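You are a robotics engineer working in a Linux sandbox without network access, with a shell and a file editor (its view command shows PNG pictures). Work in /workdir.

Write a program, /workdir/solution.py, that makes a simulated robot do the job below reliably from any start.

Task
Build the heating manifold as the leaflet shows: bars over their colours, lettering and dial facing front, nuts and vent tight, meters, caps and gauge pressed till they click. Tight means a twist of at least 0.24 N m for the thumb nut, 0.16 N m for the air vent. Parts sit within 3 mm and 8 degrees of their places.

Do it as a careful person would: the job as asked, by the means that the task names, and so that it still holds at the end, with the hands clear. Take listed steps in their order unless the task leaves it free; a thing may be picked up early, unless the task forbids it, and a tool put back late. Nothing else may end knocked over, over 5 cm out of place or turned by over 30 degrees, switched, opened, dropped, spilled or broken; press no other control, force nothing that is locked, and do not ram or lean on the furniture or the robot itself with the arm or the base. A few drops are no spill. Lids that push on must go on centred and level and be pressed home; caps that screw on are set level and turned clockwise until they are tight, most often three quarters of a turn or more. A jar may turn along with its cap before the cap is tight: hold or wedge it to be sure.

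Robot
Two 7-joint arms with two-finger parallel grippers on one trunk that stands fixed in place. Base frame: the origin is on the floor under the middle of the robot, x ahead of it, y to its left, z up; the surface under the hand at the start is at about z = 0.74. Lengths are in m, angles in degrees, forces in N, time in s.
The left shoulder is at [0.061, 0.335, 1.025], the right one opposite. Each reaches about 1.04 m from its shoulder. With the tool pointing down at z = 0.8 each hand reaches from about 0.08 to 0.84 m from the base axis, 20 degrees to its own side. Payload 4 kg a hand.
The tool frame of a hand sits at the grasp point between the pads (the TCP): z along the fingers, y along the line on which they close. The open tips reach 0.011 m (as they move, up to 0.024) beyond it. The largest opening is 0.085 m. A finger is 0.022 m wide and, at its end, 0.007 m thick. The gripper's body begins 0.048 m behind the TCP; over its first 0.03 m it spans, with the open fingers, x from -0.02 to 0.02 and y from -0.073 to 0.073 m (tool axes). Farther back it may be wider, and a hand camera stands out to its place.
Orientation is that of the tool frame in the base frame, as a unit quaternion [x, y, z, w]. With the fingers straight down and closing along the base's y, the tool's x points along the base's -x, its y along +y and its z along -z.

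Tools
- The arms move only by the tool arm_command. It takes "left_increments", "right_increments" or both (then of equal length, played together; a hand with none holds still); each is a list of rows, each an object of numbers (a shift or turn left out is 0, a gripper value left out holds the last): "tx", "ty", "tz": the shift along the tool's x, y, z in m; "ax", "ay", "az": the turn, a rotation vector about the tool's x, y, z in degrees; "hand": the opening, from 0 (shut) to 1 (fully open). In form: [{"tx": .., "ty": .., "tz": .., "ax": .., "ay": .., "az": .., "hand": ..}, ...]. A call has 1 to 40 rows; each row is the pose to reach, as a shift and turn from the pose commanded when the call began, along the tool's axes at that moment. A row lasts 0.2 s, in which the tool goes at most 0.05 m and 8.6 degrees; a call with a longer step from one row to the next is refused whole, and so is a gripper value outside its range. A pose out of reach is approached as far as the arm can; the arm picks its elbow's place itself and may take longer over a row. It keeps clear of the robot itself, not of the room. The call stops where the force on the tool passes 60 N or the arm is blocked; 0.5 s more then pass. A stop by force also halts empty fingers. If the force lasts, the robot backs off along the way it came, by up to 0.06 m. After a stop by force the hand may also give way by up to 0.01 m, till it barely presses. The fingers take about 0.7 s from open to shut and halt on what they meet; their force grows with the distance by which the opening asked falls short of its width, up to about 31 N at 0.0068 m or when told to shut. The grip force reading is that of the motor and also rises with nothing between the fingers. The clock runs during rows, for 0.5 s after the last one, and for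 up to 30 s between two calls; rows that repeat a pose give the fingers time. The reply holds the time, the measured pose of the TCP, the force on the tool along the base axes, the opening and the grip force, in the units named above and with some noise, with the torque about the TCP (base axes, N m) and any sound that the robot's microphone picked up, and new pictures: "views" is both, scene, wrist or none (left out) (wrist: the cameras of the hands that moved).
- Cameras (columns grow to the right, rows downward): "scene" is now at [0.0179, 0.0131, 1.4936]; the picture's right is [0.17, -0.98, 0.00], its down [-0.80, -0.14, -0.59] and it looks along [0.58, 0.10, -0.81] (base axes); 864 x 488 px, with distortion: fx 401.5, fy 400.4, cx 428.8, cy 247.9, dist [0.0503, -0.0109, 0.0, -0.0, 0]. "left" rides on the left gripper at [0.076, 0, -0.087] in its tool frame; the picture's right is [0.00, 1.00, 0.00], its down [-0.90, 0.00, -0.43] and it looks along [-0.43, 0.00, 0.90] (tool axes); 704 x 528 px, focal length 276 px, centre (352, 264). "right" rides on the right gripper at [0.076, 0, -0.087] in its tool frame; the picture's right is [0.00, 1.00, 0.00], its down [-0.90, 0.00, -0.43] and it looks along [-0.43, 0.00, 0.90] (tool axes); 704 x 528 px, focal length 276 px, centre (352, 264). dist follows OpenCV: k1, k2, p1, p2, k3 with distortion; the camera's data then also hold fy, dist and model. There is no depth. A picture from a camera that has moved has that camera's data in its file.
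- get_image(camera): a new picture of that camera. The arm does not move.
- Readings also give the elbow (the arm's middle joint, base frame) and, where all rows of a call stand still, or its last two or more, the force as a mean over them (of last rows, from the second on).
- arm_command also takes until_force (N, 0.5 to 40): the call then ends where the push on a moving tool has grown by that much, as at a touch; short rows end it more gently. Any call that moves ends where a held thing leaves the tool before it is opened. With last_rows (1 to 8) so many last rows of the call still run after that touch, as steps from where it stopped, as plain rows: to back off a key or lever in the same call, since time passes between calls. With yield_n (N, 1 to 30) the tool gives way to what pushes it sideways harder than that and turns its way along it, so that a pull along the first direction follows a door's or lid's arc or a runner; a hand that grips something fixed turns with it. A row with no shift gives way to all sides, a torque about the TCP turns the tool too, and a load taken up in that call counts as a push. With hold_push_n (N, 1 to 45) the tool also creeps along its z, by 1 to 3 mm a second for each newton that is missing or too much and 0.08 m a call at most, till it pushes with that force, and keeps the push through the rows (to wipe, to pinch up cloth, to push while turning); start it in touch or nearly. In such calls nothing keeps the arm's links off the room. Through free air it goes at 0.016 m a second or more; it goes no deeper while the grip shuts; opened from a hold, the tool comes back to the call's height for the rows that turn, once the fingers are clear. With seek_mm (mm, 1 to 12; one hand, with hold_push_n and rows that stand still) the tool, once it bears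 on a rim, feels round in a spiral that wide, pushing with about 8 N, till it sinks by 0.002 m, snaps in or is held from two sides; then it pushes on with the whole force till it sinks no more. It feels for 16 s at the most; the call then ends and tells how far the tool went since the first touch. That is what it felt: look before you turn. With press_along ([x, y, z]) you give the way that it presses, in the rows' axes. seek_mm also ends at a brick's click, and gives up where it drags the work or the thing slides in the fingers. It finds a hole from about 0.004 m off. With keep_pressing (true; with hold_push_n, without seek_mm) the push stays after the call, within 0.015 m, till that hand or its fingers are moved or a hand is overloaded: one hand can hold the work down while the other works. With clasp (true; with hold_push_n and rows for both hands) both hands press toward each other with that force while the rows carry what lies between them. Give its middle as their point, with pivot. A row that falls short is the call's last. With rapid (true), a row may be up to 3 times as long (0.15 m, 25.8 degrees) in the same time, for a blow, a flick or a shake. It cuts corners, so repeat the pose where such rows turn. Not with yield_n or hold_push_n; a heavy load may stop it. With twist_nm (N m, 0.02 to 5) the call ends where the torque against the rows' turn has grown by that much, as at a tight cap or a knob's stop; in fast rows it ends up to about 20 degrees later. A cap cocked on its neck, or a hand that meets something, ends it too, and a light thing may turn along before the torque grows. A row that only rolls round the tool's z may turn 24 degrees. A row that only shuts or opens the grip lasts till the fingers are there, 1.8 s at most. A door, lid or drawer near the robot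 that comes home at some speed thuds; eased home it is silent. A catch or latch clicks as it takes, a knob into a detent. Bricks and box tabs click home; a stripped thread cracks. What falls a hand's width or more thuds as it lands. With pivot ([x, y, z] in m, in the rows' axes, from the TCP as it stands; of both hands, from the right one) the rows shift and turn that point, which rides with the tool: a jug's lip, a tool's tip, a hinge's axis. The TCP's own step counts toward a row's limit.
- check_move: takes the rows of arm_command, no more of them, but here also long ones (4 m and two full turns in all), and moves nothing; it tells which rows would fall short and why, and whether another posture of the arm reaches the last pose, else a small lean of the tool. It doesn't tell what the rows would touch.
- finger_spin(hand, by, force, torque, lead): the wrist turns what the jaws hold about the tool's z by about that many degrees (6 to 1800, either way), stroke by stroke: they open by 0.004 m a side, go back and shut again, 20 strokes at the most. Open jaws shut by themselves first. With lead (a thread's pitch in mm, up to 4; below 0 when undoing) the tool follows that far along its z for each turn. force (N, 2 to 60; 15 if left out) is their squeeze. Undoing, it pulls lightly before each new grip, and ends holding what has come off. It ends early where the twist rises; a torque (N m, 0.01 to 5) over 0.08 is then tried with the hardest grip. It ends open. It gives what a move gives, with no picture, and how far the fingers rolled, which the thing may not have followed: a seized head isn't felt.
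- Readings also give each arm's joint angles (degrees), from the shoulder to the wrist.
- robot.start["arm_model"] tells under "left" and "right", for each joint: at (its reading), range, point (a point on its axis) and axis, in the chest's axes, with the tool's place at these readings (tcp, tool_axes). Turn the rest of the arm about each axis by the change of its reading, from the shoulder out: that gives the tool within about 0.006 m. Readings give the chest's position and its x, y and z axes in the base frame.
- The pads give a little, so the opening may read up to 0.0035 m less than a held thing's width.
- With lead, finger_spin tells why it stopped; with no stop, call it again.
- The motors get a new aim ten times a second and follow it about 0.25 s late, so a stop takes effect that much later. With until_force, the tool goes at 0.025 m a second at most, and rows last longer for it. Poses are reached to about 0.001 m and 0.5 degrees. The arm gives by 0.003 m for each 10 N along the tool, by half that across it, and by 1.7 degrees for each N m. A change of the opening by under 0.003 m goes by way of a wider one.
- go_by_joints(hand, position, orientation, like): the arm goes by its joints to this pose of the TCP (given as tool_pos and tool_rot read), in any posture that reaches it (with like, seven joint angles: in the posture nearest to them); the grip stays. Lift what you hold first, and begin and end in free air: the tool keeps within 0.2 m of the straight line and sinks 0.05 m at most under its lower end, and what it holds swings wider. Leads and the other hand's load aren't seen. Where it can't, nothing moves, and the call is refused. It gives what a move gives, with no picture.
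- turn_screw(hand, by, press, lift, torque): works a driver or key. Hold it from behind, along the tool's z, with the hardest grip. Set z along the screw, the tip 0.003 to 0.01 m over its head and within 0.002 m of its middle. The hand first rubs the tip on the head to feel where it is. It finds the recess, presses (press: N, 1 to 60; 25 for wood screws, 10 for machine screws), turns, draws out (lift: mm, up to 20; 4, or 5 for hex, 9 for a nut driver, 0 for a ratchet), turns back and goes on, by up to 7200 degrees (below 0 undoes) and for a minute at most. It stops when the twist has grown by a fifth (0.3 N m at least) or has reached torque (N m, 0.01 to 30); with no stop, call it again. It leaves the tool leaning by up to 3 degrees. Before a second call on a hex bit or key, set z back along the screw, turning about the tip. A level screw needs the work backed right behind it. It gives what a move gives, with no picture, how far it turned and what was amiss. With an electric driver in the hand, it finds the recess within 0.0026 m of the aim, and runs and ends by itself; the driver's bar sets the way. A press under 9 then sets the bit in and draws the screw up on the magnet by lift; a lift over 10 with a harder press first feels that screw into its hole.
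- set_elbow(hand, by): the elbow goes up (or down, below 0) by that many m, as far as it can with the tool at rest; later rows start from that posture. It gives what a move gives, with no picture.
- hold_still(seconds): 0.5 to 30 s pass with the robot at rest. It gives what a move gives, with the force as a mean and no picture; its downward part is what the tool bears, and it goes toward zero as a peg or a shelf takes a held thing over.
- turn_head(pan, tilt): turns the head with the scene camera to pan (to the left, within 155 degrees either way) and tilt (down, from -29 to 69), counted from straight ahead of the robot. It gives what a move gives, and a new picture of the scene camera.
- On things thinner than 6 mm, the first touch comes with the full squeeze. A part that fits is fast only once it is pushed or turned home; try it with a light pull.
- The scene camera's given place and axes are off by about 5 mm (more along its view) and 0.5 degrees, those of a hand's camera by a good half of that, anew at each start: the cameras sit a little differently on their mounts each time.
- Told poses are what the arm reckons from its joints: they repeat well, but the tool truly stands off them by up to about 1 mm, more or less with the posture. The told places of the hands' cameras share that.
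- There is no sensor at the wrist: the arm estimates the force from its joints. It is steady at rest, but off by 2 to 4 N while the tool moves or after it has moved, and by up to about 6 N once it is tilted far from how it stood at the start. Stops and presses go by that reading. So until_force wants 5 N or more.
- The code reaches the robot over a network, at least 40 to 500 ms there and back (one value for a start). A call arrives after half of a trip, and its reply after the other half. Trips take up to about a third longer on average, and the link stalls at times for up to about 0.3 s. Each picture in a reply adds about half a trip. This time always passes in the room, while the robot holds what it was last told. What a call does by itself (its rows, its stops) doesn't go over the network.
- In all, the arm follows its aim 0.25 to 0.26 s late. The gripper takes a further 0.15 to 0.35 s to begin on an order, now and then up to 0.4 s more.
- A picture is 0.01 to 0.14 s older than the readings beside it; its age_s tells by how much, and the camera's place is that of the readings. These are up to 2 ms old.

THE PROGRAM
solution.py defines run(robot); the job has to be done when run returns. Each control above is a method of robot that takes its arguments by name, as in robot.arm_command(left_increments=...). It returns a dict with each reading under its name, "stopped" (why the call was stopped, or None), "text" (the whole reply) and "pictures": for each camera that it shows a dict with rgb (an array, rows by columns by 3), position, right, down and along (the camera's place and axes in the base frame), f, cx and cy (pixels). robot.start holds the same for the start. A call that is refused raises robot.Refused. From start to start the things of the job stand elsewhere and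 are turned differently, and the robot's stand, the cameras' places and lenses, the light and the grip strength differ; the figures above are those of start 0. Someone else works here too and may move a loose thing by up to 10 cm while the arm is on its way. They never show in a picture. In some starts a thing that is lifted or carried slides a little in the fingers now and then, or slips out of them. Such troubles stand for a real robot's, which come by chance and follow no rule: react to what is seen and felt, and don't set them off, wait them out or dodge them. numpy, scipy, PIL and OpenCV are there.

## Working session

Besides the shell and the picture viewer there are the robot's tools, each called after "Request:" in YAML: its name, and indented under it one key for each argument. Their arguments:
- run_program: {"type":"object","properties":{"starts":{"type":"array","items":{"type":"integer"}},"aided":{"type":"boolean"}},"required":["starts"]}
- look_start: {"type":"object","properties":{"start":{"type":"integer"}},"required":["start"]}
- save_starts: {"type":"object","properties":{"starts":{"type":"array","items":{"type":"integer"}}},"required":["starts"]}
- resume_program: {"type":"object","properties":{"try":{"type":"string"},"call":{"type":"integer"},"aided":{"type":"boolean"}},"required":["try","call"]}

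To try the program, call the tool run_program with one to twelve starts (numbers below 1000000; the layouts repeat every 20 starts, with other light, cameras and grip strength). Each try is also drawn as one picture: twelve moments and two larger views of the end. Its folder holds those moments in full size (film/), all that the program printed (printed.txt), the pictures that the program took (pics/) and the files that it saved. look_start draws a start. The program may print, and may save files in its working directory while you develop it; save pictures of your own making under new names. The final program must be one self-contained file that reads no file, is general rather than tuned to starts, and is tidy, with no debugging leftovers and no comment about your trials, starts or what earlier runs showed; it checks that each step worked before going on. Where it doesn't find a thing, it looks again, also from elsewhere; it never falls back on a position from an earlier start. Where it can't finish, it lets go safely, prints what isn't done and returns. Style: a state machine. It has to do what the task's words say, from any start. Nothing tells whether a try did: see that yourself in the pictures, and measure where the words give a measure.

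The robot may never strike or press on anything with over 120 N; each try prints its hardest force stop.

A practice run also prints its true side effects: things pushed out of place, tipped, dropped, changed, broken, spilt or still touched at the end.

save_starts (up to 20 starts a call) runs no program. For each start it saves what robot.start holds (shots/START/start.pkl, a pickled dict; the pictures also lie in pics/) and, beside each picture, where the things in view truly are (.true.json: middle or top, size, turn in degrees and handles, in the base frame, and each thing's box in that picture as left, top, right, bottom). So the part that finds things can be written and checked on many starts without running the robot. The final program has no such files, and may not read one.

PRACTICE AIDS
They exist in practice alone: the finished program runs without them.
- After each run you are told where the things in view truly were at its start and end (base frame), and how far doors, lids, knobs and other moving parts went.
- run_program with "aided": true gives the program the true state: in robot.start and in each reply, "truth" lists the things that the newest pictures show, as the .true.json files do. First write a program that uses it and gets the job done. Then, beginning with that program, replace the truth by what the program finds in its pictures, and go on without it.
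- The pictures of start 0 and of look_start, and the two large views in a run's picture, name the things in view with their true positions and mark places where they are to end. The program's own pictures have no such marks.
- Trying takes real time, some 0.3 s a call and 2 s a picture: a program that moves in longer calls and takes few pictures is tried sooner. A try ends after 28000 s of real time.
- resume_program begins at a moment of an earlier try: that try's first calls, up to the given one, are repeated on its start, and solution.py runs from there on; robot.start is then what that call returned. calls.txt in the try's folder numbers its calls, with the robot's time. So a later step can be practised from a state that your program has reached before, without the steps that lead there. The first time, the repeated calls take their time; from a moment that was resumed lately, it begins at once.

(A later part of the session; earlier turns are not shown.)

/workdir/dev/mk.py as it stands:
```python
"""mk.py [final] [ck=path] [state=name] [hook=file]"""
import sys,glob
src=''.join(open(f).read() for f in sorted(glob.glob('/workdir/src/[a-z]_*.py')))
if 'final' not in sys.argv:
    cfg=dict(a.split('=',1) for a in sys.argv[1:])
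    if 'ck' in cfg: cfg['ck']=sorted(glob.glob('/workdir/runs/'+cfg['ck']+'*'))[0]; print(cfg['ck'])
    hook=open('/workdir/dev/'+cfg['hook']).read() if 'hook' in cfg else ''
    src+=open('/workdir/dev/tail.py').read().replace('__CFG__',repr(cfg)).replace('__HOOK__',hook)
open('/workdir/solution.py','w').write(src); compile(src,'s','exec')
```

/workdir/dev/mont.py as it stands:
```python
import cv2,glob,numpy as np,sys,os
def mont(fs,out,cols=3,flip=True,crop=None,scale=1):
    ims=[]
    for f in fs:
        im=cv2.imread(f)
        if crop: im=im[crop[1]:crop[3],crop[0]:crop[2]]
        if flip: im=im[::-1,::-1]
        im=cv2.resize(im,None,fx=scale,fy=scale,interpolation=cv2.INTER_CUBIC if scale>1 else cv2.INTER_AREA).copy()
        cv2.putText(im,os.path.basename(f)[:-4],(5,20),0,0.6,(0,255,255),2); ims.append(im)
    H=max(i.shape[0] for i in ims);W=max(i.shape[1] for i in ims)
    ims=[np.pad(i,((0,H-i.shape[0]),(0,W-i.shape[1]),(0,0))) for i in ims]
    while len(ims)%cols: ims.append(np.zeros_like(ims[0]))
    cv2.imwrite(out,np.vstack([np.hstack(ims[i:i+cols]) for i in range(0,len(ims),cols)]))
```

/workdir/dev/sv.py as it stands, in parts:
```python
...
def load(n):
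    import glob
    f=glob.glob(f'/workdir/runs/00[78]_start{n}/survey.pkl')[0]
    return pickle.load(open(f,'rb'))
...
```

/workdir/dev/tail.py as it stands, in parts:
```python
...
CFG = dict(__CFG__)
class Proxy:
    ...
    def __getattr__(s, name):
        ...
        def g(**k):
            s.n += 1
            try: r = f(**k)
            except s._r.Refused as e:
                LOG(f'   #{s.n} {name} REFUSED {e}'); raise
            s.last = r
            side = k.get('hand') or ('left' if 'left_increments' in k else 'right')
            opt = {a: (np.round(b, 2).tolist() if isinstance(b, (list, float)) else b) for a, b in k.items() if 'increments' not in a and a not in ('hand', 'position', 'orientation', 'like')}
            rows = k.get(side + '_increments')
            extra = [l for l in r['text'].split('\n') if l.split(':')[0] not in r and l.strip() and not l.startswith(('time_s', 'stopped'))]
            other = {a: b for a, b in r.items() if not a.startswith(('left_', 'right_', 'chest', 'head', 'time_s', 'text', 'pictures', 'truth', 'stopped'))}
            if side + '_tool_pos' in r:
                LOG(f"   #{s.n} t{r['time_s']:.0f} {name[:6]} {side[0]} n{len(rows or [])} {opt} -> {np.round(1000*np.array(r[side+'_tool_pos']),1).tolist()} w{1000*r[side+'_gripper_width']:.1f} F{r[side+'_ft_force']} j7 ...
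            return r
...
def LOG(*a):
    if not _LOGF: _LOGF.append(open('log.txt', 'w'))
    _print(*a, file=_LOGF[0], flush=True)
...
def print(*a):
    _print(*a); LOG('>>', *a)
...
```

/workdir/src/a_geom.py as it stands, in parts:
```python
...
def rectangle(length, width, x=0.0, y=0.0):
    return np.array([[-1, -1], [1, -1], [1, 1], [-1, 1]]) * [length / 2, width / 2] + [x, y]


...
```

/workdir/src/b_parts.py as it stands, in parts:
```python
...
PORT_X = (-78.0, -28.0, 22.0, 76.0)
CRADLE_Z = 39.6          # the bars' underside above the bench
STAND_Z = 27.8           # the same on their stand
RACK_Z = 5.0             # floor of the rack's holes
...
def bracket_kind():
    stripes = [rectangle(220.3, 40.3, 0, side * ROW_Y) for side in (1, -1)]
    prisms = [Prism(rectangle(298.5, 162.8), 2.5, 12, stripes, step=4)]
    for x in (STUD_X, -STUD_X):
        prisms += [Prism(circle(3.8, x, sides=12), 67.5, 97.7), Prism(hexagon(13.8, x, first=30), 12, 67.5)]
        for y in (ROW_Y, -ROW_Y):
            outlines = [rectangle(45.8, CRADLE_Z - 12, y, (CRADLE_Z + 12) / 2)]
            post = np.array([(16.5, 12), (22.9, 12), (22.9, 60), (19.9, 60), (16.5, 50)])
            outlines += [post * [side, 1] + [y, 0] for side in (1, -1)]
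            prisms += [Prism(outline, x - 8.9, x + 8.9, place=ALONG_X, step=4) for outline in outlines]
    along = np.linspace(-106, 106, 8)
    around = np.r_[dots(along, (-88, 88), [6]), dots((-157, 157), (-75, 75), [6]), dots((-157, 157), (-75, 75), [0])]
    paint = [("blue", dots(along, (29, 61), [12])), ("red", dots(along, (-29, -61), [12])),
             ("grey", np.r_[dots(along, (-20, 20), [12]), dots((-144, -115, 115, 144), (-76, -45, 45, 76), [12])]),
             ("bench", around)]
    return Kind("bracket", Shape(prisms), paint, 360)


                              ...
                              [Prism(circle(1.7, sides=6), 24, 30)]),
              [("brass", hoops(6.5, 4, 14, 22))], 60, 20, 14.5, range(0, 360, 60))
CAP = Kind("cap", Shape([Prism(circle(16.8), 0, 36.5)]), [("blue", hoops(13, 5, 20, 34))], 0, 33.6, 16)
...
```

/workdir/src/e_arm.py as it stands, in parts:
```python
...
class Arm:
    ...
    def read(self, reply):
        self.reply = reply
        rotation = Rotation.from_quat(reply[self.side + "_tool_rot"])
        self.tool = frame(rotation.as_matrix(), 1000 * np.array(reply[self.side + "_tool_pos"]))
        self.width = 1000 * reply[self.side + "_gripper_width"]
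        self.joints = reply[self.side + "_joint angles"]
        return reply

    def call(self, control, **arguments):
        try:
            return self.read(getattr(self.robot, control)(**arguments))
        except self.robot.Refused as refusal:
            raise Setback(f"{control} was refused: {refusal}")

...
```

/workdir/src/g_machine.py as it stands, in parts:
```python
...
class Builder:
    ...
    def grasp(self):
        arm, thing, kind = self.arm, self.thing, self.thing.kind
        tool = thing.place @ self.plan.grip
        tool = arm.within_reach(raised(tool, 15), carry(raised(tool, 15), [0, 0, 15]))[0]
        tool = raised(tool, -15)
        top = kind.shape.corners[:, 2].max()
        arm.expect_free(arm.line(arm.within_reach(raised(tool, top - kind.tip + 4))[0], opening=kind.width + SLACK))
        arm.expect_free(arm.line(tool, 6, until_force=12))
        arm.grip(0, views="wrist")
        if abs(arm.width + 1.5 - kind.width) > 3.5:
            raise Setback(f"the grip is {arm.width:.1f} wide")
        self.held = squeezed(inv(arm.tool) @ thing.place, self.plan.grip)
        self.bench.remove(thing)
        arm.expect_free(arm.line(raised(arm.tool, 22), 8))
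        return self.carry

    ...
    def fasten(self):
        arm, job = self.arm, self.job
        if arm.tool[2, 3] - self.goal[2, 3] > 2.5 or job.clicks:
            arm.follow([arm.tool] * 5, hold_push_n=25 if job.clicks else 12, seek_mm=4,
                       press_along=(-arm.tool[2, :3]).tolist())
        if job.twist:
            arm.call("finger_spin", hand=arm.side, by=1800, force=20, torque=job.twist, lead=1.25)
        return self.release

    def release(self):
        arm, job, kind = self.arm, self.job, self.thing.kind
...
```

```bash
cd /workdir && cut -c1-330 runs/010_start0/log.txt | sed -n '18,200p'
```

```text
   #16 t49 arm_co l n7 {'views': 'wrist'} -> [649.7, 375.4, 1039.4] w85.2 F[0.4, 1.1, -2.2] j7 6  {"left joints allow a turn about the tool's z of": [190.0, -200.0]} 
   #17 t51 arm_co l n9 {'views': 'wrist'} -> [574.8, 77.0, 919.7] w85.2 F[2.5, 0.8, -1.6] j7 -3  {"left joints allow a turn about the tool's z of": [220.0, -220.0]} 
   #18 t55 arm_co l n13 {'views': 'wrist'} -> [608.0, -7.6, 914.1] w85.2 F[0.3, 1.6, -2.5] j7 56  {"left joints allow a turn about the tool's z of": [120.0, -240.0]} 
   #19 t58 arm_co l n10 {'views': 'wrist'} -> [616.2, 57.4, 925.8] w85.2 F[0.9, 1.4, -0.8] j7 118  {"left joints allow a turn about the tool's z of": [70.0, -330.0]} 
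   #20 t63 arm_co l n23 {} -> [636.4, 85.1, 920.2] w85.2 F[2.8, 1.2, -1.8] j7 -22  {"left joints allow a turn about the tool's z of": [210.0, -160.0]} 
   #21 t66 arm_co l n8 {'views': 'wrist'} -> [644.9, 94.9, 918.2] w85.2 F[2.2, 1.0, -3.2] j7 -66  {"left joints allow a turn about the tool's z of": [260.0, -120.0]} 
     fit calibrate d [-0.5, -1.3, 0.0, 0.0, 0.0] at [791.5, 37.7, 740.0] q0.45
      bracket [616.2, 57.1, 740.0, -86.8, 0.0]
      rack [699.3, -288.5, 740.0, -93.1, 0.0]
      stand [702.6, 445.2, 740.0, -97.3, 0.0]
      red bar [738.1, 440.5, 767.8, -97.3, 0.0]
      blue bar [667.0, 449.8, 767.8, -97.4, 0.0]
      meter [736.2, -200.4, 745.0, -63.1, 0.0]
      meter [732.9, -260.3, 745.0, -63.1, 0.0]
      meter [729.6, -320.2, 745.0, -63.1, 0.0]
      gauge [726.3, -380.1, 745.0, -93.1, 0.0]
      air vent [662.4, -376.6, 745.0, -93.1, 0.0]
      insert [438.4, -70.1, 740.0, 43.8, 0.0]
      cap [562.3, -182.1, 740.0, -0.0, 0.0]
      cap [558.0, -239.6, 740.0, 0.0, 0.0]
      cap [485.8, -358.9, 740.0, 0.0, 0.0]
      collar [827.0, -282.6, 740.0, 0.0, 0.0]
      collar [494.2, -203.6, 740.0, 0.0, 0.0]
      insert [810.8, -411.2, 740.0, 40.7, 0.0]
      insert [639.0, -136.2, 740.0, 25.2, 0.0]
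      collar [482.5, 124.2, 740.0, -0.0, 0.0]
      thumb nut [438.0, 448.8, 740.0, 0.0, 0.0]
      strap [364.0, 63.9, 740.0, 100.6, 0.0]
      strap [464.8, 347.3, 740.0, 175.0, 0.0]
      thumb nut [545.8, 474.0, 740.0, 0.0, 0.0]
      leaflet [791.5, 37.7, 740.0, 0.0, 0.0]
[21] choose 
     plan red bar left 4.1 thing [738.1, 440.5, 767.8, -97.3, 0.0] lean 0 cpu 0.0
[21] approach red bar
   #22 t78 arm_co l n25 {'views': 'wrist'} -> [737.2, 440.5, 860.8] w85.2 F[2.2, -1.1, -2.2] j7 101  {"left joints allow a turn about the tool's z of": [80.0, -290.0]} 
     fit approach d [0.0, -0.1, -0.0, -0.0, 0.0] at [738.0, 440.5, 767.8] q0.87
[22] grasp red bar
   #23 t80 arm_co l n2 {} -> [737.9, 441.3, 837.4] w46.5 F[1.3, -0.9, -0.6] j7 101  {"left joints allow a turn about the tool's z of": [80.0, -290.0]} 
   #24 t82 arm_co l n8 {'until_force': 12} -> [737.9, 439.8, 799.0] w46.5 F[3.0, 1.3, -0.1] j7 100  {"left joints allow a turn about the tool's z of": [80.0, -300.0]} 
   #25 t83 arm_co l n1 {'views': 'wrist'} -> [737.6, 439.8, 799.0] w32.1 F[1.1, 0.5, 0.9] j7 100  {"left joints allow a turn about the tool's z of": [80.0, -300.0]} 
   #26 t85 arm_co l n4 {} -> [738.4, 440.0, 820.7] w32.1 F[1.8, -0.5, -8.2] j7 101  {"left joints allow a turn about the tool's z of": [80.0, -290.0]} 
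[26] carry red bar
   #27 t90 arm_co l n21 {'views': 'wrist'} -> [570.6, 54.6, 853.9] w32.1 F[2.3, 0.2, -6.5] j7 50  {"left joints allow a turn about the tool's z of": [150.0, -270.0]} 
     fit carry d [0.1, -0.3, -0.1, -0.1, 0.0] at [616.0, 56.9, 739.9] q0.67
[27] seat red bar
   #28 t91 arm_co l n3 {} -> [570.4, 53.7, 835.9] w32.1 F[1.8, 0.3, -7.3] j7 49  {"left joints allow a turn about the tool's z of": [150.0, -270.0]} 
   #29 t94 arm_co l n7 {'until_force': 8} -> [571.3, 53.0, 813.0] w32.1 F[0.7, -0.4, -6.2] j7 49 stopped in row 7 (left hand): the force on the tool changed by as much as was asked; the commanded pose now lies on the row's line, as far along as the tool got {"left joints allow a turn about the tool's z of": [150.0, -270.0]} 
[29] fasten red bar
[29] release red bar
   #30 t95 arm_co l n1 {} -> [571.5, 52.8, 813.3] w46.5 F[-0.6, -2.0, -2.3] j7 49  {"left joints allow a turn about the tool's z of": [150.0, -270.0]} 
   #31 t97 arm_co l n6 {} -> [571.4, 53.6, 856.5] w46.8 F[1.2, 1.1, -3.0] j7 50  {"left joints allow a turn about the tool's z of": [150.0, -260.0]} 
   #32 t98 arm_co l n2 {'views': 'wrist'} -> [571.5, 52.9, 876.0] w85.2 F[0.8, 1.2, -1.2] j7 49  {"left joints allow a turn about the tool's z of": [150.0, -260.0]} 
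[32] choose red bar
     plan blue bar left 4.3 thing [667.0, 449.8, 767.8, -97.4, 0.0] lean 0 cpu 0.0
[32] approach blue bar
   #33 t102 arm_co l n13 {'views': 'wrist'} -> [667.9, 449.7, 858.6] w85.2 F[1.8, -0.7, -0.7] j7 99  {"left joints allow a turn about the tool's z of": [90.0, -310.0]} 
     fit approach d [0.3, -0.8, -0.0, 0.1, 0.0] at [666.2, 449.6, 767.8] q0.94
[33] grasp blue bar
   #34 t104 arm_co l n2 {} -> [666.2, 449.1, 838.9] w46.5 F[2.3, 0.9, -1.0] j7 98  {"left joints allow a turn about the tool's z of": [90.0, -310.0]} 
   #35 t106 arm_co l n8 {'until_force': 12} -> [665.8, 450.1, 797.9] w46.5 F[0.4, -1.8, -1.9] j7 98  {"left joints allow a turn about the tool's z of": [90.0, -310.0]} 
   #36 t107 arm_co l n1 {'views': 'wrist'} -> [666.0, 450.1, 798.9] w32.1 F[0.8, 0.3, -2.8] j7 98  {"left joints allow a turn about the tool's z of": [90.0, -310.0]} 
   #37 t109 arm_co l n4 {} -> [666.0, 449.9, 820.0] w32.1 F[0.7, -0.4, -7.7] j7 98  {"left joints allow a turn about the tool's z of": [90.0, -310.0]} 
[37] carry blue bar
   #38 t114 arm_co l n19 {'views': 'wrist'} -> [661.6, 59.5, 855.2] w32.1 F[2.9, -0.1, -7.2] j7 56  {"left joints allow a turn about the tool's z of": [130.0, -250.0]} 
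     fit carry d [0.3, -0.0, 0.1, 0.1, 0.0] at [616.0, 56.6, 740.0] q0.55
[38] seat blue bar
   #39 t115 arm_co l n3 {} -> [660.8, 60.0, 835.2] w32.1 F[2.1, -0.1, -5.7] j7 56  {"left joints allow a turn about the tool's z of": [130.0, -260.0]} 
   #40 t117 arm_co l n7 {'until_force': 8} -> [660.9, 59.7, 812.9] w32.1 F[1.5, -1.8, -3.4] j7 55 stopped in row 7 (left hand): the force on the tool changed by as much as was asked; the commanded pose now lies on the row's line, as far along as the tool got {"left joints allow a turn about the tool's z of": [130.0, -260.0]} 
[40] fasten blue bar
[40] release blue bar
   #41 t119 arm_co l n1 {} -> [660.9, 59.6, 813.0] w46.5 F[4.0, -0.6, -1.1] j7 55  {"left joints allow a turn about the tool's z of": [130.0, -260.0]} 
   #42 t121 arm_co l n6 {} -> [660.9, 60.0, 856.5] w46.8 F[3.2, -1.6, -2.2] j7 56  {"left joints allow a turn about the tool's z of": [130.0, -250.0]} 
   #43 t122 arm_co l n2 {'views': 'wrist'} -> [660.7, 60.3, 876.3] w85.2 F[1.5, -0.1, -2.2] j7 56  {"left joints allow a turn about the tool's z of": [130.0, -250.0]} 
[43] choose blue bar
     plan strap 1 left 0.1 thing [464.8, 347.3, 740.0, 175.0, 0.0] lean 0 cpu 0.0
[43] approach strap 1
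   #44 t126 arm_co l n16 {'views': 'wrist'} -> [465.3, 346.9, 802.6] w85.2 F[2.7, -0.6, -2.1] j7 10  {"left joints allow a turn about the tool's z of": [230.0, -240.0]} 
     fit approach d [-0.1, -0.0, -0.0, -0.0, 0.0] at [464.7, 347.1, 740.0] q0.88
[44] grasp strap 1
   #45 t128 arm_co l n2 {} -> [464.6, 347.2, 784.2] w34.5 F[3.1, -1.1, -4.1] j7 9  {"left joints allow a turn about the tool's z of": [230.0, -240.0]} 
   #46 t130 arm_co l n4 {'until_force': 12} -> [464.7, 347.2, 767.1] w34.5 F[2.3, -1.1, -0.6] j7 10  {"left joints allow a turn about the tool's z of": [230.0, -250.0]} 
   #47 t131 arm_co l n1 {'views': 'wrist'} -> [464.7, 347.2, 767.0] w20.1 F[3.3, -2.9, -1.1] j7 10  {"left joints allow a turn about the tool's z of": [230.0, -250.0]} 
   #48 t133 arm_co l n4 {} -> [464.8, 347.2, 789.0] w20.1 F[1.2, -1.2, 0.0] j7 10  {"left joints allow a turn about the tool's z of": [230.0, -240.0]} 
[48] carry strap 1
   #49 t136 arm_co l n12 {'views': 'wrist'} -> [608.2, 181.1, 882.7] w20.1 F[0.7, -1.5, -1.6] j7 -16  {"left joints allow a turn about the tool's z of": [230.0, -190.0]} 
     fit carry d [-0.5, 0.8, 0.2, -0.0, 0.0] at [616.7, 57.1, 740.1] q0.70
[49] seat strap 1
   #50 t137 arm_co l n3 {} -> [609.3, 181.9, 863.1] w20.1 F[2.1, -0.9, 0.5] j7 -16  {"left joints allow a turn about the tool's z of": [230.0, -190.0]} 
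   #51 t139 arm_co l n8 {'until_force': 8} -> [609.9, 181.5, 832.9] w20.1 F[1.8, 0.6, 0.7] j7 -16  {"left joints allow a turn about the tool's z of": [230.0, -190.0]} 
[51] fasten strap 1
[51] release strap 1
   #52 t141 arm_co l n1 {} -> [610.0, 181.5, 831.9] w33.9 F[0.8, -0.5, -2.6] j7 -16  {"left joints allow a turn about the tool's z of": [230.0, -190.0]} 
   #53 t142 arm_co l n4 {} -> [610.3, 181.6, 864.6] w33.9 F[1.1, -0.4, -1.8] j7 -16  {"left joints allow a turn about the tool's z of": [230.0, -190.0]} 
   #54 t144 arm_co l n2 {'views': 'wrist'} -> [609.9, 181.7, 883.9] w85.2 F[2.8, -0.9, -1.5] j7 -16  {"left joints allow a turn about the tool's z of": [230.0, -190.0]} 
[54] choose strap 1
     plan strap 2 right 1.2 thing [364.0, 63.9, 740.0, 100.6, 0.0] lean 0 cpu 0.0
[54] approach strap 2
   #55 t147 arm_co l n14 {} -> [350.3, 438.3, 1068.1] w85.2 F[0.7, -0.5, -0.1] j7 21  {"left joints allow a turn about the tool's z of": [150.0, -190.0]} 
   #56 t152 arm_co r n19 {'views': 'wrist'} -> [361.9, 63.6, 803.3] w85.2 F[0.8, -0.2, 1.6] j7 28  {"right joints allow a turn about the tool's z of": [270.0, -180.0]} 
     fit approach d [0.5, 0.0, -0.0, 0.0, 0.0] at [363.2, 63.4, 740.3] q0.88
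[56] grasp strap 2
   #57 t154 arm_co r n2 {} -> [363.3, 62.7, 784.3] w34.5 F[0.7, 0.6, 0.4] j7 27  {"right joints allow a turn about the tool's z of": [270.0, -180.0]} 
   #58 t156 arm_co r n4 {'until_force': 12} -> [363.0, 64.1, 767.4] w34.5 F[-1.1, 0.3, 1.4] j7 26  {"right joints allow a turn about the tool's z of": [270.0, -180.0]} 
   #59 t157 arm_co r n1 {'views': 'wrist'} -> [362.8, 64.2, 767.6] w20.1 F[-1.4, 1.5, 1.0] j7 26  {"right joints allow a turn about the tool's z of": [270.0, -180.0]} 
   #60 t158 arm_co r n4 {} -> [363.5, 63.8, 789.9] w20.1 F[0.4, 0.6, -1.4] j7 27  {"right joints allow a turn about the tool's z of": [270.0, -180.0]} 
[60] carry strap 2
   #61 t163 arm_co r n20 {'views': 'wrist'} -> [625.1, -67.7, 879.6] w20.1 F[-0.4, 0.8, 1.0] j7 -23  {"right joints allow a turn about the tool's z of": [170.0, -220.0]} 
     fit carry d [0.8, -1.2, 0.3, 0.2, 0.0] at [615.5, 56.2, 740.5] q0.56
[61] seat strap 2
   #62 t164 arm_co r n3 {} -> [623.8, -68.5, 864.2] w20.1 F[-0.4, 0.7, -0.2] j7 -23  {"right joints allow a turn about the tool's z of": [170.0, -220.0]} 
   #63 t167 arm_co r n8 {'until_force': 8} -> [623.8, -68.2, 833.5] w20.1 F[-0.2, 0.4, 3.5] j7 -23  {"right joints allow a turn about the tool's z of": [180.0, -220.0]} 
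[63] fasten strap 2
[63] release strap 2
   #64 t169 arm_co r n1 {} -> [623.6, -68.3, 833.5] w33.9 F[0.0, 0.7, 1.3] j7 -23  {"right joints allow a turn about the tool's z of": [180.0, -220.0]} 
   #65 t170 arm_co r n4 {} -> [623.3, -68.4, 864.1] w33.9 F[0.2, -0.7, -1.1] j7 -23  {"right joints allow a turn about the tool's z of": [170.0, -220.0]} 
   #66 t172 arm_co r n2 {'views': 'wrist'} -> [623.9, -68.5, 884.0] w85.2 F[1.6, 0.4, 0.2] j7 -23  {"right joints allow a turn about the tool's z of": [170.0, -220.0]} 
[66] choose strap 2
     plan thumb nut 1 left 0.1 thing [545.8, 474.0, 740.0, 0.0, 0.0] lean 0 cpu 0.1
[66] approach thumb nut 1
   #67 t176 arm_co r n15 {} -> [348.7, -361.8, 1069.9] w85.2 F[-0.1, 0.9, 0.1] j7 6  {"right joints allow a turn about the tool's z of": [180.0, -170.0]} 
   #68 t179 arm_co l n11 {'views': 'wrist'} -> [545.4, 476.0, 806.6] w85.2 F[2.7, -1.8, -0.3] j7 11  {"left joints allow a turn about the tool's z of": [220.0, -230.0]} 
     fit approach d [-0.0, 0.0, -0.0, -0.0, 0.0] at [545.5, 473.5, 740.0] q0.75
[68] grasp thumb nut 1
   #69 t180 arm_co l n2 {} -> [545.0, 473.0, 785.2] w45.3 F[0.4, 1.5, -0.3] j7 11  {"left joints allow a turn about the tool's z of": [220.0, -230.0]} 
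   #70 t182 arm_co l n4 {'until_force': 12} -> [545.9, 473.4, 766.5] w45.3 F[-0.1, 0.4, -3.6] j7 11  {"left joints allow a turn about the tool's z of": [220.0, -230.0]} 
   #71 t184 arm_co l n1 {'views': 'wrist'} -> [546.0, 473.5, 766.9] w31.5 F[-1.1, -1.3, -1.2] j7 11  {"left joints allow a turn about the tool's z of": [220.0, -230.0]} 
   #72 t185 arm_co l n4 {} -> [545.3, 473.6, 789.2] w31.5 F[1.3, -0.1, -1.5] j7 11  {"left joints allow a turn about the tool's z of": [220.0, -230.0]} 
[72] carry thumb nut 1
   #73 t188 arm_co l n13 {'views': 'wrist'} -> [608.3, 181.1, 887.7] w31.5 F[1.1, -1.0, -1.0] j7 -13  {"left joints allow a turn about the tool's z of": [230.0, -190.0]} 
     fit carry d [-0.8, 1.0, -0.3, -0.2, 0.0] at [616.4, 57.1, 740.1] q0.69
[73] seat thumb nut 1
   #74 t190 arm_co l n3 {} -> [609.9, 182.0, 868.9] w31.5 F[0.4, -0.6, -0.9] j7 -12  {"left joints allow a turn about the tool's z of": [230.0, -190.0]} 
   #75 t191 arm_co l n6 {'until_force': 8} -> [609.2, 181.6, 855.8] w31.5 F[1.5, -0.3, -1.1] j7 -13 stopped in row 5 (left hand): the force on the tool changed by as much as was asked; the commanded pose now lies on the row's line, as far along as the tool got {"left joints allow a turn about the tool's z of": [230.0, -190.0]} 
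[75] fasten thumb nut 1
   #76 t201 arm_co l n5 {'hold_push_n': 12, 'seek_mm': 4, 'press_along': [-0.0, 0.01, 1.0]} -> [608.7, 181.6, 855.3] w31.2 F[1.8, -1.1, -1.9] j7 -12 stopped in row 5 (left hand): it sank and bears again, or is held from two sides; the commanded pose is now the measured one {"left joints allow a turn about the tool's z of": [230.
   #77 t268 finger l n0 {'by': 1800, 'force': 20, 'torque': 0.34, 'lead': 1.25} -> [609.0, 181.6, 852.4] w46.8 F[-0.2, -0.5, -2.2] j7 166  {'fingers rolled': 930.0, 'strokes': 6} 
[77] release thumb nut 1
   #78 t270 arm_co l n1 {} -> [609.0, 181.5, 852.3] w44.7 F[0.6, -1.3, -2.2] j7 166  {"left joints allow a turn about the tool's z of": [20.0, -360.0]} 
   #79 t271 arm_co l n3 {} -> [609.3, 182.0, 874.8] w44.7 F[2.7, -0.6, -0.8] j7 167  {"left joints allow a turn about the tool's z of": [20.0, -360.0]} 
   #80 t272 arm_co l n2 {'views': 'wrist'} -> [608.9, 181.2, 894.1] w84.9 F[-0.2, 0.9, -0.3] j7 168  {"left joints allow a turn about the tool's z of": [10.0, -360.0]} 
[80] choose thumb nut 1
     plan thumb nut 2 left 0.9 thing [438.0, 448.8, 740.0, 0.0, 0.0] lean 0 cpu 0.1
[80] approach thumb nut 2
   #81 t277 arm_co l n23 {} -> [489.5, 369.9, 880.9] w84.9 F[-0.6, -2.2, -2.1] j7 50  {"left joints allow a turn about the tool's z of": [180.0, -290.0]} 
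   #82 t281 arm_co l n13 {'views': 'wrist'} -> [438.1, 449.0, 805.1] w84.9 F[4.0, -0.7, -1.0] j7 8  {"left joints allow a turn about the tool's z of": [240.0, -240.0]} 
     fit approach d [0.0, -0.0, -0.0, 0.0, 0.0] at [437.4, 448.6, 740.0] q0.73
[82] grasp thumb nut 2
   #83 t282 arm_co l n2 {} -> [437.8, 448.4, 785.8] w44.7 F[2.7, -1.2, -0.9] j7 9  {"left joints allow a turn about the tool's z of": [240.0, -240.0]} 
   #84 t284 arm_co l n4 {'until_force': 12} -> [437.4, 448.6, 767.1] w44.7 F[2.3, -0.2, -0.9] j7 8  {"left joints allow a turn about the tool's z of": [240.0, -240.0]} 
   #85 t285 arm_co l n1 {'views': 'wrist'} -> [437.0, 448.6, 767.1] w31.5 F[1.9, -0.1, -0.3] j7 8  {"left joints allow a turn about the tool's z of": [240.0, -240.0]} 
   #86 t287 arm_co l n4 {} -> [437.6, 448.6, 789.1] w31.5 F[1.5, -2.9, -2.2] j7 8  {"left joints allow a turn about the tool's z of": [240.0, -240.0]} 
[86] carry thumb nut 2
   #87 t292 arm_co l n19 {'views': 'wrist'} -> [623.0, -67.5, 888.7] w31.5 F[1.2, 0.6, -1.6] j7 -38  {"left joints allow a turn about the tool's z of": [220.0, -140.0]} 
     fit carry d [0.4, -0.1, 0.2, 0.1, 0.0] at [616.3, 56.7, 740.3] q0.62
[87] seat thumb nut 2
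   #88 t293 arm_co l n3 {} -> [623.3, -68.3, 869.5] w31.5 F[-0.1, -0.7, -0.8] j7 -38  {"left joints allow a turn about the tool's z of": [220.0, -140.0]} 
   #89 t295 arm_co l n6 {'until_force': 8} -> [622.9, -67.9, 856.0] w31.5 F[0.8, -1.0, 0.5] j7 -38 stopped in row 6 (left hand): the force on the tool changed by as much as was asked; the commanded pose now lies on the row's line, as far along as the tool got {"left joints allow a turn about the tool's z of": [220.0, -150.0]} 
[89] fasten thumb nut 2
   #90 t304 arm_co l n5 {'hold_push_n': 12, 'seek_mm': 4, 'press_along': [0.01, -0.0, 1.0]} -> [622.7, -67.8, 855.2] w31.5 F[1.6, -2.5, -1.5] j7 -38 stopped in row 5 (left hand): it sank and bears again, or is held from two sides; the commanded pose is now the measured one {"left joints allow a turn about the tool's z of": [220.
   #91 t371 finger l n0 {'by': 1800, 'force': 20, 'torque': 0.34, 'lead': 1.25} -> [623.0, -68.0, 852.4] w47.1 F[-0.3, -0.4, 0.0] j7 154  {'fingers rolled': 920.0, 'strokes': 6} 
[91] release thumb nut 2
   #92 t372 arm_co l n1 {} -> [622.9, -68.0, 852.3] w45.3 F[0.2, 0.2, -0.9] j7 154  {"left joints allow a turn about the tool's z of": [20.0, -350.0]} 
   #93 t374 arm_co l n3 {} -> [622.9, -68.0, 874.3] w45.3 F[0.7, -0.1, -1.7] j7 155  {"left joints allow a turn about the tool's z of": [20.0, -340.0]} 
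   #94 t375 arm_co l n2 {'views': 'wrist'} -> [622.6, -67.6, 894.2] w85.2 F[0.6, -1.1, -1.0] j7 155  {"left joints allow a turn about the tool's z of": [20.0, -340.0]} 
[94] choose thumb nut 2
     plan insert 1 left 19.8 thing [639.0, -136.2, 740.0, 25.2, 0.0] lean -10 cpu 0.2
[94] approach insert 1
   #95 t380 arm_co l n19 {'views': 'wrist'} -> [638.5, -133.4, 820.5] w85.2 F[0.7, -0.2, 0.2] j7 58  {"left joints allow a turn about the tool's z of": [120.0, -240.0]} 
     fit approach d [0.1, -0.0, -0.0, -0.4, 0.0] at [638.3, -135.8, 740.0] q0.78
[95] grasp insert 1
   #96 t382 arm_co l n2 {} -> [638.6, -132.1, 799.7] w33.9 F[1.3, -0.9, -0.8] j7 52  {"left joints allow a turn about the tool's z of": [130.0, -240.0]} 
   #97 t383 arm_co l n5 {'until_force': 12} -> [638.4, -132.0, 780.1] w33.9 F[-0.2, -0.5, 0.5] j7 51  {"left joints allow a turn about the tool's z of": [130.0, -240.0]} 
   #98 t385 arm_co l n1 {'views': 'wrist'} -> [638.3, -132.0, 780.3] w22.8 F[-0.1, -0.4, -1.4] j7 51  {"left joints allow a turn about the tool's z of": [130.0, -240.0]} 
>> setback: the grip is 22.8 wide
```

```bash
cd /workdir && ls runs/010_start0/pics | grep png | tail -32 | tr '\n' ' '; tail -3 runs/010_start0/calls.txt; python3 - <<'E'
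import sys,glob; sys.path.insert(0,'dev')
from mont import mont
fs=sorted(glob.glob('runs/010_start0/pics/*.png'))[-9:]
mont(fs,'dev/a.png',cols=3,flip=True,scale=1.3,crop=(120,60,584,400))
E
```

```text
021_left.png 022_left.png 023_left.png 025_left.png 026_left.png 030_left.png 031_left.png 035_left.png 038_left.png 045_left.png 046_left.png 050_left.png 053_left.png 060_left.png 061_left.png 065_left.png 067_left.png 073_left.png 076_right.png 080_right.png 082_right.png 088_right.png 091_left.png 095_left.png 097_left.png 106_left.png 108_left.png 112_left.png 114_left.png 123_left.png 124_left.png 127_left.png 96 381.6 s arm_command
97 383.3 s arm_command
98 384.6 s arm_command
```

View /workdir/dev/a.png

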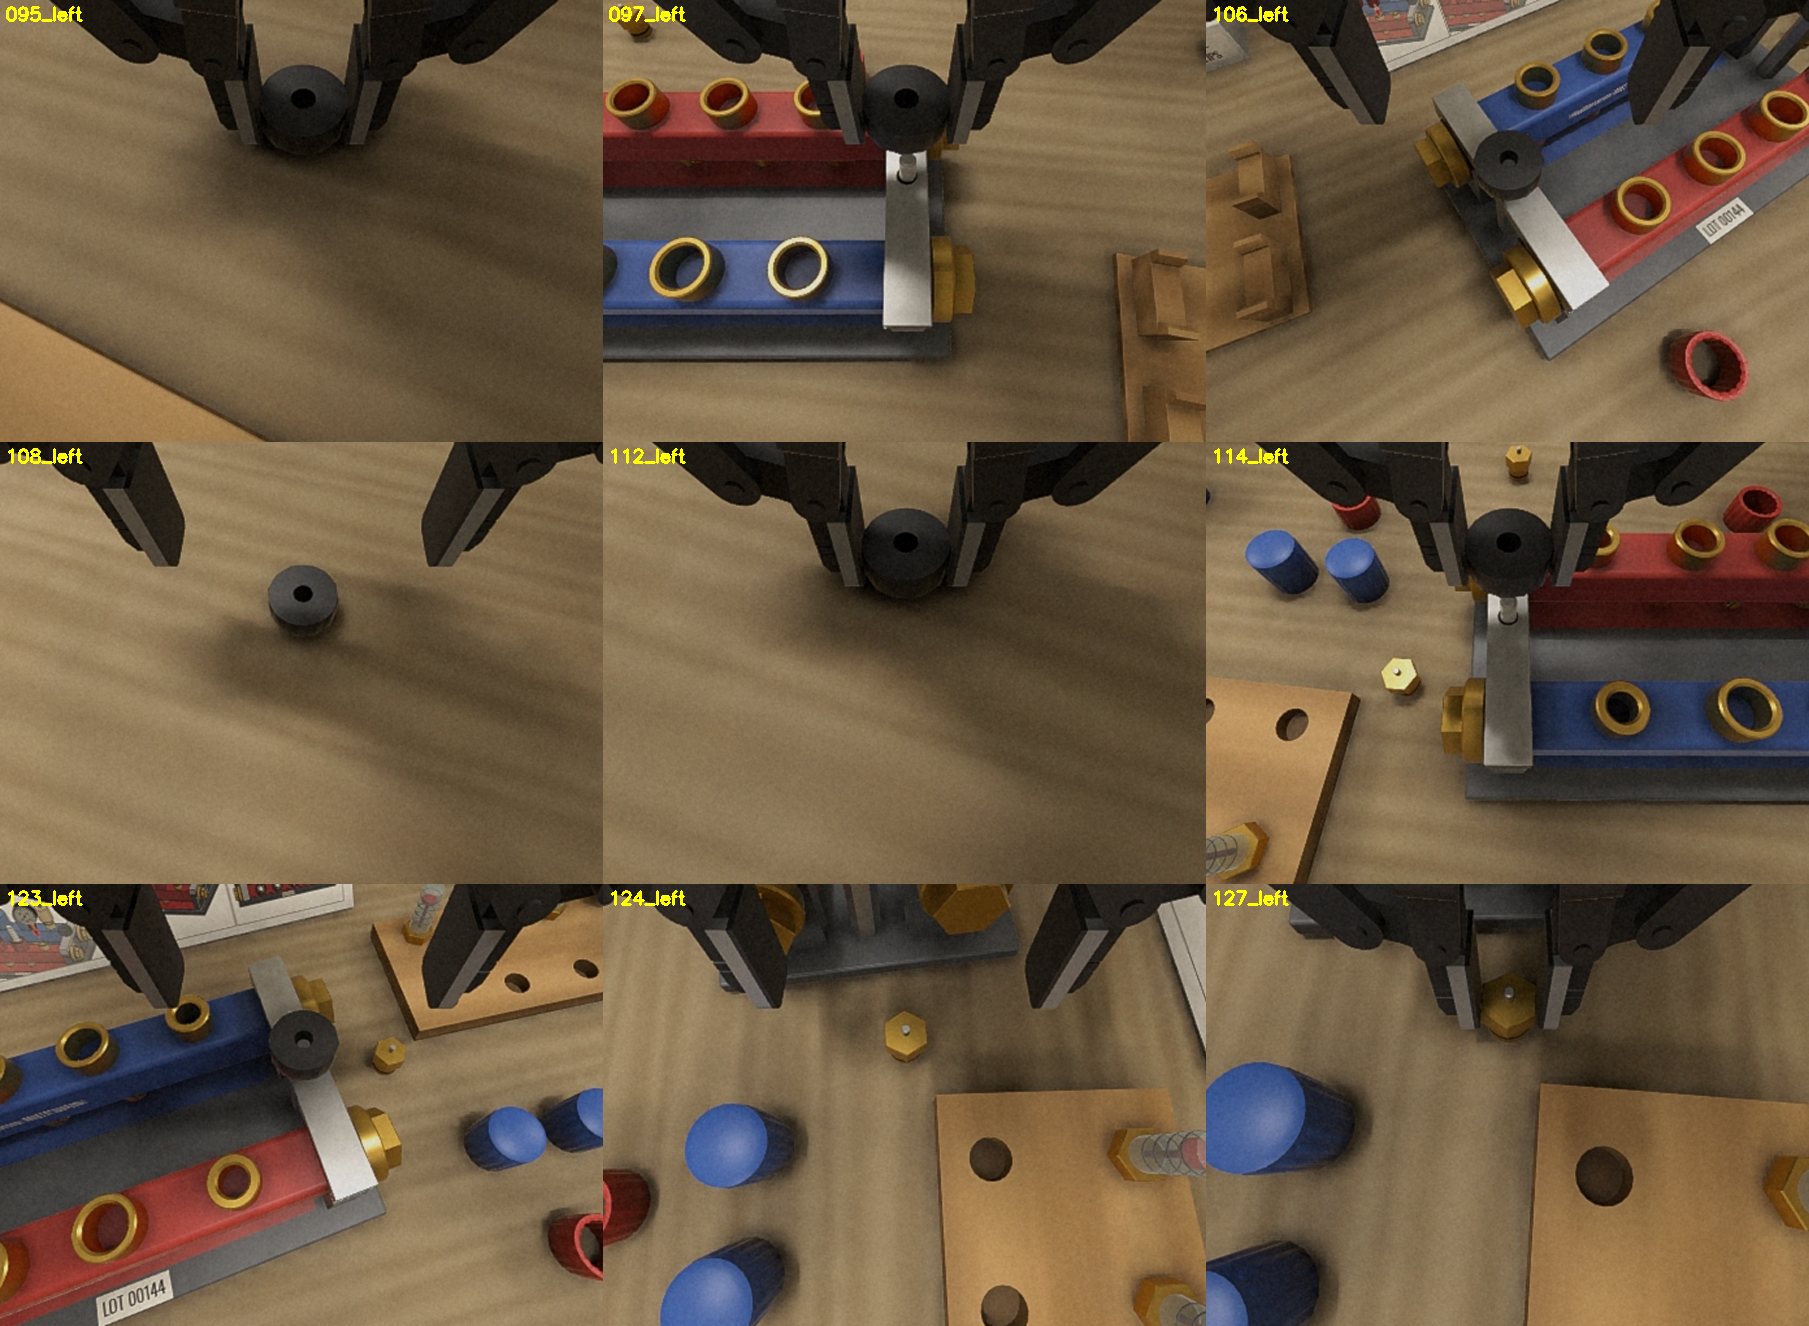

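View /workdir/runs/010_start0/film.png

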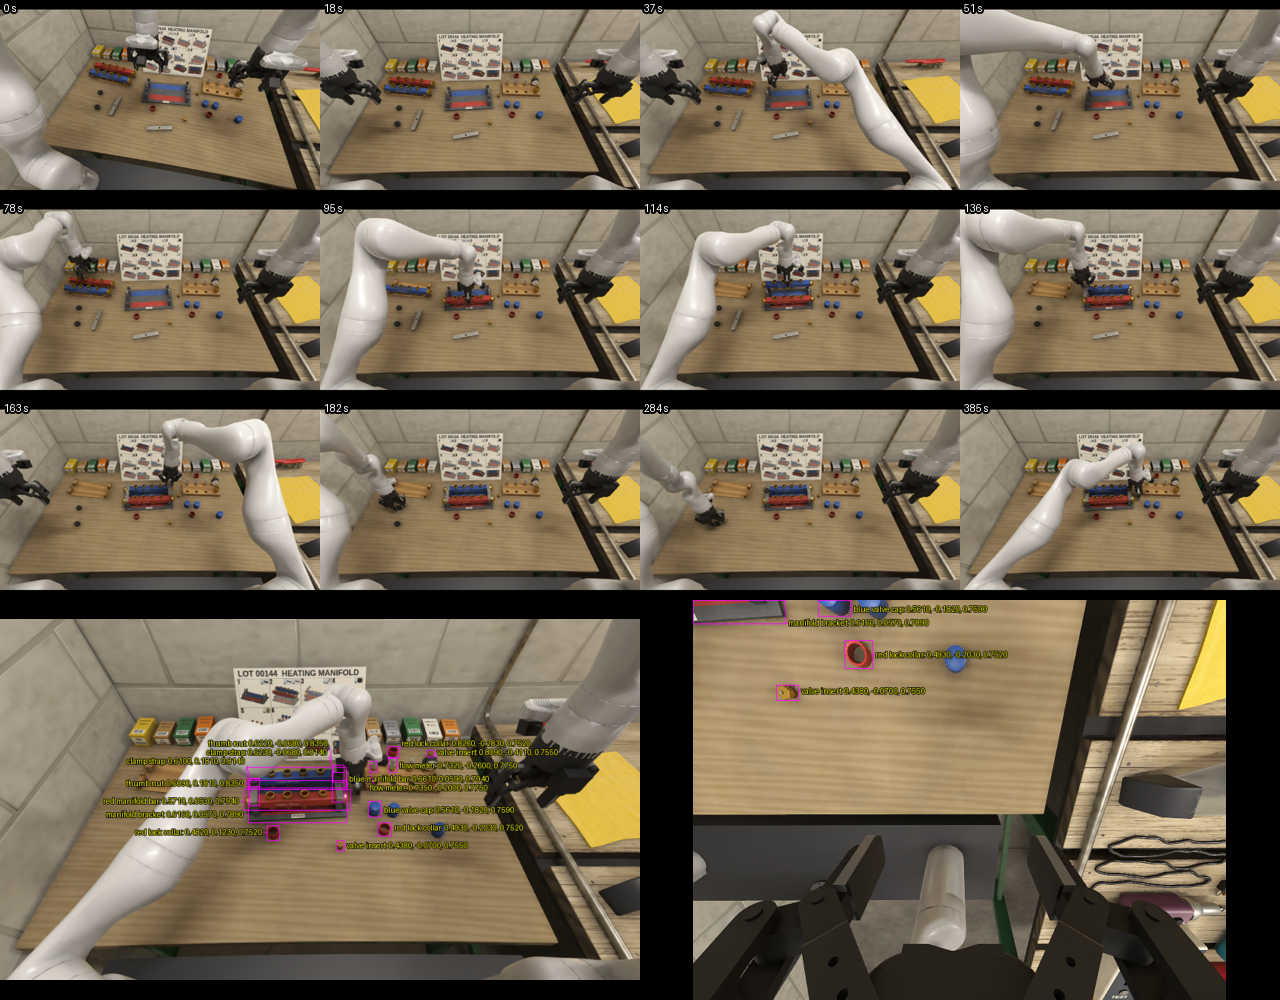

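```bash
cd /workdir && ls runs/010_start0 runs/010_start0/film; python3 - <<'E'
import json
T={}
for c in ('scene','left','right'):
    j=json.load(open(f'shots/0/pics/000_{c}.true.json'))
    print(list(j))
    for t in j['things']: T[t['name']]=t
for t in T.values(): print(t)
E
```

```text
runs/010_start0:
calls.txt
ck
film
film.png
log.txt
pics
printed.txt
solution.py

runs/010_start0/film:
00_0s.png
01_18s.png
02_37s.png
03_51s.png
04_78s.png
05_95s.png
06_114s.png
07_136s.png
08_163s.png
09_182s.png
10_284s.png
11_385s.png
['time_s', 'things']
['time_s', 'things']
['time_s', 'things']
{'name': 'manifold bracket', 'centre': [0.616, 0.057, 0.789], 'size': [0.3, 0.164, 0.098], 'yaw': -87.0, 'tilt': 0, 'foot_top_z': [0.74, 0.838], 'box': [418, 258, 605, 351]}
{'name': 'red manifold bar', 'centre': [0.738, 0.44, 0.78], 'size': [0.312, 0.041, 0.064], 'yaw': -97.0, 'tilt': 0, 'foot_top_z': [0.748, 0.812], 'box': [602, 344, 704, 378]}
{'name': 'blue manifold bar', 'centre': [0.666, 0.449, 0.78], 'size': [0.312, 0.041, 0.064], 'yaw': -97.0, 'tilt': 0, 'foot_top_z': [0.748, 0.812], 'box': [622, 315, 704, 346]}
{'name': 'clamp strap', 'centre': [0.363, 0.064, 0.748], 'size': [0.02, 0.136, 0.016], 'yaw': -169.0, 'tilt': 0, 'foot_top_z': [0.74, 0.756], 'box': [493, 146, 593, 178]}
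{'name': 'red lock collar', 'centre': [0.826, -0.283, 0.752], 'size': [0.034, 0.034, 0.024], 'yaw': -145.0, 'tilt': 0, 'foot_top_z': [0.74, 0.764], 'box': [318, 372, 334, 391]}
{'name': 'valve insert', 'centre': [0.638, -0.136, 0.755], 'size': [0.023, 0.02, 0.03], 'yaw': -61.0, 'tilt': 0, 'foot_top_z': [0.74, 0.77], 'box': [392, 305, 404, 320]}
{'name': 'thumb nut', 'centre': [0.545, 0.473, 0.749], 'size': [0.032, 0.032, 0.018], 'yaw': -97.0, 'tilt': 0, 'foot_top_z': [0.74, 0.758]}
{'name': 'flow meter', 'centre': [0.732, -0.26, 0.775], 'size': [0.025, 0.022, 0.061], 'yaw': -93.0, 'tilt': 0, 'foot_top_z': [0.745, 0.806], 'box': [329, 347, 340, 371]}
{'name': 'blue valve cap', 'centre': [0.561, -0.182, 0.759], 'size': [0.034, 0.034, 0.038], 'yaw': 29.0, 'tilt': 0, 'foot_top_z': [0.74, 0.778], 'box': [366, 266, 386, 292]}
```

```bash
cd /workdir && python3 - <<'E'
s=open('src/b_parts.py').read()
s=s.replace("CRADLE_Z = 39.6          # the bars' underside above the bench\nSTAND_Z = 27.8 ","CRADLE_Z = 42.0          # the bars' underside above the bench\nSTAND_Z = 28.0 ")
s=s.replace("outlines = [rectangle(45.8, CRADLE_Z - 12, y, (CRADLE_Z + 12) / 2)]","outlines = [rectangle(45.8, 28, y, 26)]")
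s=s.replace('60, 20, 14.5, range(0, 360, 60))','60, 20, 14.5, range(30, 390, 60))')
open('src/b_parts.py','w').write(s)
s=open('src/g_machine.py').read()
s=s.replace('''        if job.twist:
            arm.call("finger_spin", hand=arm.side, by=1800, force=20, torque=job.twist, lead=1.25)
''','''        if job.twist:
            for _ in range(4):
                if arm.call("finger_spin", hand=arm.side, by=1800, force=20, torque=job.twist, lead=1.25)["stopped"]:
                    break
''').replace("if abs(arm.width + 1.5 - kind.width) > 3.5:","if abs(arm.width - kind.width) > 4:")
open('src/g_machine.py','w').write(s)
s=open('dev/tail.py').read()
s=s.replace("not a.startswith(('left_', 'right_', 'chest'","not a.startswith(('left', 'right', 'chest'")
s=s.replace("""j7 {r[side+'_joint angles'][6]:.0f} {r['stopped'] or ''}""","""j3,7 {r[side+'_joint angles'][2]:.0f},{r[side+'_joint angles'][6]:.0f} {(r['stopped'] or '').split('; the commanded')[0].replace('the force on the tool changed by as much as was asked','TOUCH').replace('stopped in row','@')}""")
s=s.replace("            if side + '_tool_pos' in r:","            if name == 'finger_spin' and CFG.get('v'): LOG(r['text'])\n            if side + '_tool_pos' in r:")
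open('dev/tail.py','w').write(s)
E
cat > dev/h1.py <<'E'
_u=unpk
def unpk(p,r):
    b=_u(p,r)
    for j in b.jobs[:2]: j.thing.place[2,3]+=2.4
    return b
E
python3 dev/mk.py ck=010_start0/ck/0075 hook=h1.py v=1
```

```text
/workdir/runs/010_start0/ck/0075_fasten.pk
```

Request:
resume_program:
  try: "010_start0"
  call: 75

```text
start 0: the program ran to its end; ended at 1151 s after 196 calls; force stops 0; side effects: none; picture: runs/011_start0/film.png
truly, at the start (base frame, m): manifold bracket middle [0.616, 0.057, 0.789], turned -87.0 degrees; red manifold bar middle [0.738, 0.44, 0.78], turned -97.0 degrees; blue manifold bar middle [0.666, 0.449, 0.78], turned -97.0 degrees; clamp strap middle [0.464, 0.347, 0.748], turned 85.0 degrees; clamp strap middle [0.363, 0.064, 0.748], turned -169.0 degrees; red lock collar middle [0.482, 0.123, 0.752], turned 165.0 degrees; valve insert middle [0.438, -0.07, 0.755], turned 133.0 degrees; red lock collar middle [0.493, -0.203, 0.752], turned -5.0 degrees; valve insert middle [0.809, -0.411, 0.755], turned -171.0 degrees; red lock collar middle [0.826, -0.283, 0.752], turned -145.0 degrees; valve insert middle [0.638, -0.136, 0.755], turned -61.0 degrees; thumb nut middle [0.437, 0.448, 0.749], turned -100.0 degrees; thumb nut middle [0.545, 0.473, 0.749], turned -97.0 degrees; flow meter middle [0.735, -0.2, 0.775], turned -93.0 degrees; blue valve cap middle [0.561, -0.182, 0.759], turned 29.0 degrees; flow meter middle [0.732, -0.26, 0.775], turned -93.0 degrees
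truly, at the end (base frame, m): manifold bracket middle [0.616, 0.057, 0.789], turned -87.0 degrees; red manifold bar middle [0.571, 0.053, 0.794], turned -87.0 degrees; blue manifold bar middle [0.661, 0.059, 0.794], turned -87.0 degrees; clamp strap middle [0.61, 0.181, 0.814], turned 93.0 degrees; clamp strap middle [0.623, -0.068, 0.814], turned 93.0 degrees; red lock collar middle [0.567, 0.132, 0.824], turned 153.0 degrees; red lock collar middle [0.57, 0.081, 0.824], turned 44.0 degrees; red lock collar middle [0.573, 0.031, 0.824], turned -81.0 degrees; thumb nut middle [0.622, -0.068, 0.831], turned -146.0 degrees; thumb nut middle [0.609, 0.181, 0.831], turned -134.0 degrees; flow meter middle [0.567, 0.131, 0.844], turned -87.0 degrees; blue valve cap middle [0.656, 0.137, 0.831], turned 32.0 degrees; flow meter middle [0.569, 0.081, 0.844], turned -27.0 degrees; blue valve cap middle [0.659, 0.087, 0.831], turned -37.0 degrees; flow meter middle [0.572, 0.031, 0.844], turned -87.0 degrees; blue valve cap middle [0.662, 0.037, 0.831], turned -47.0 degrees
```

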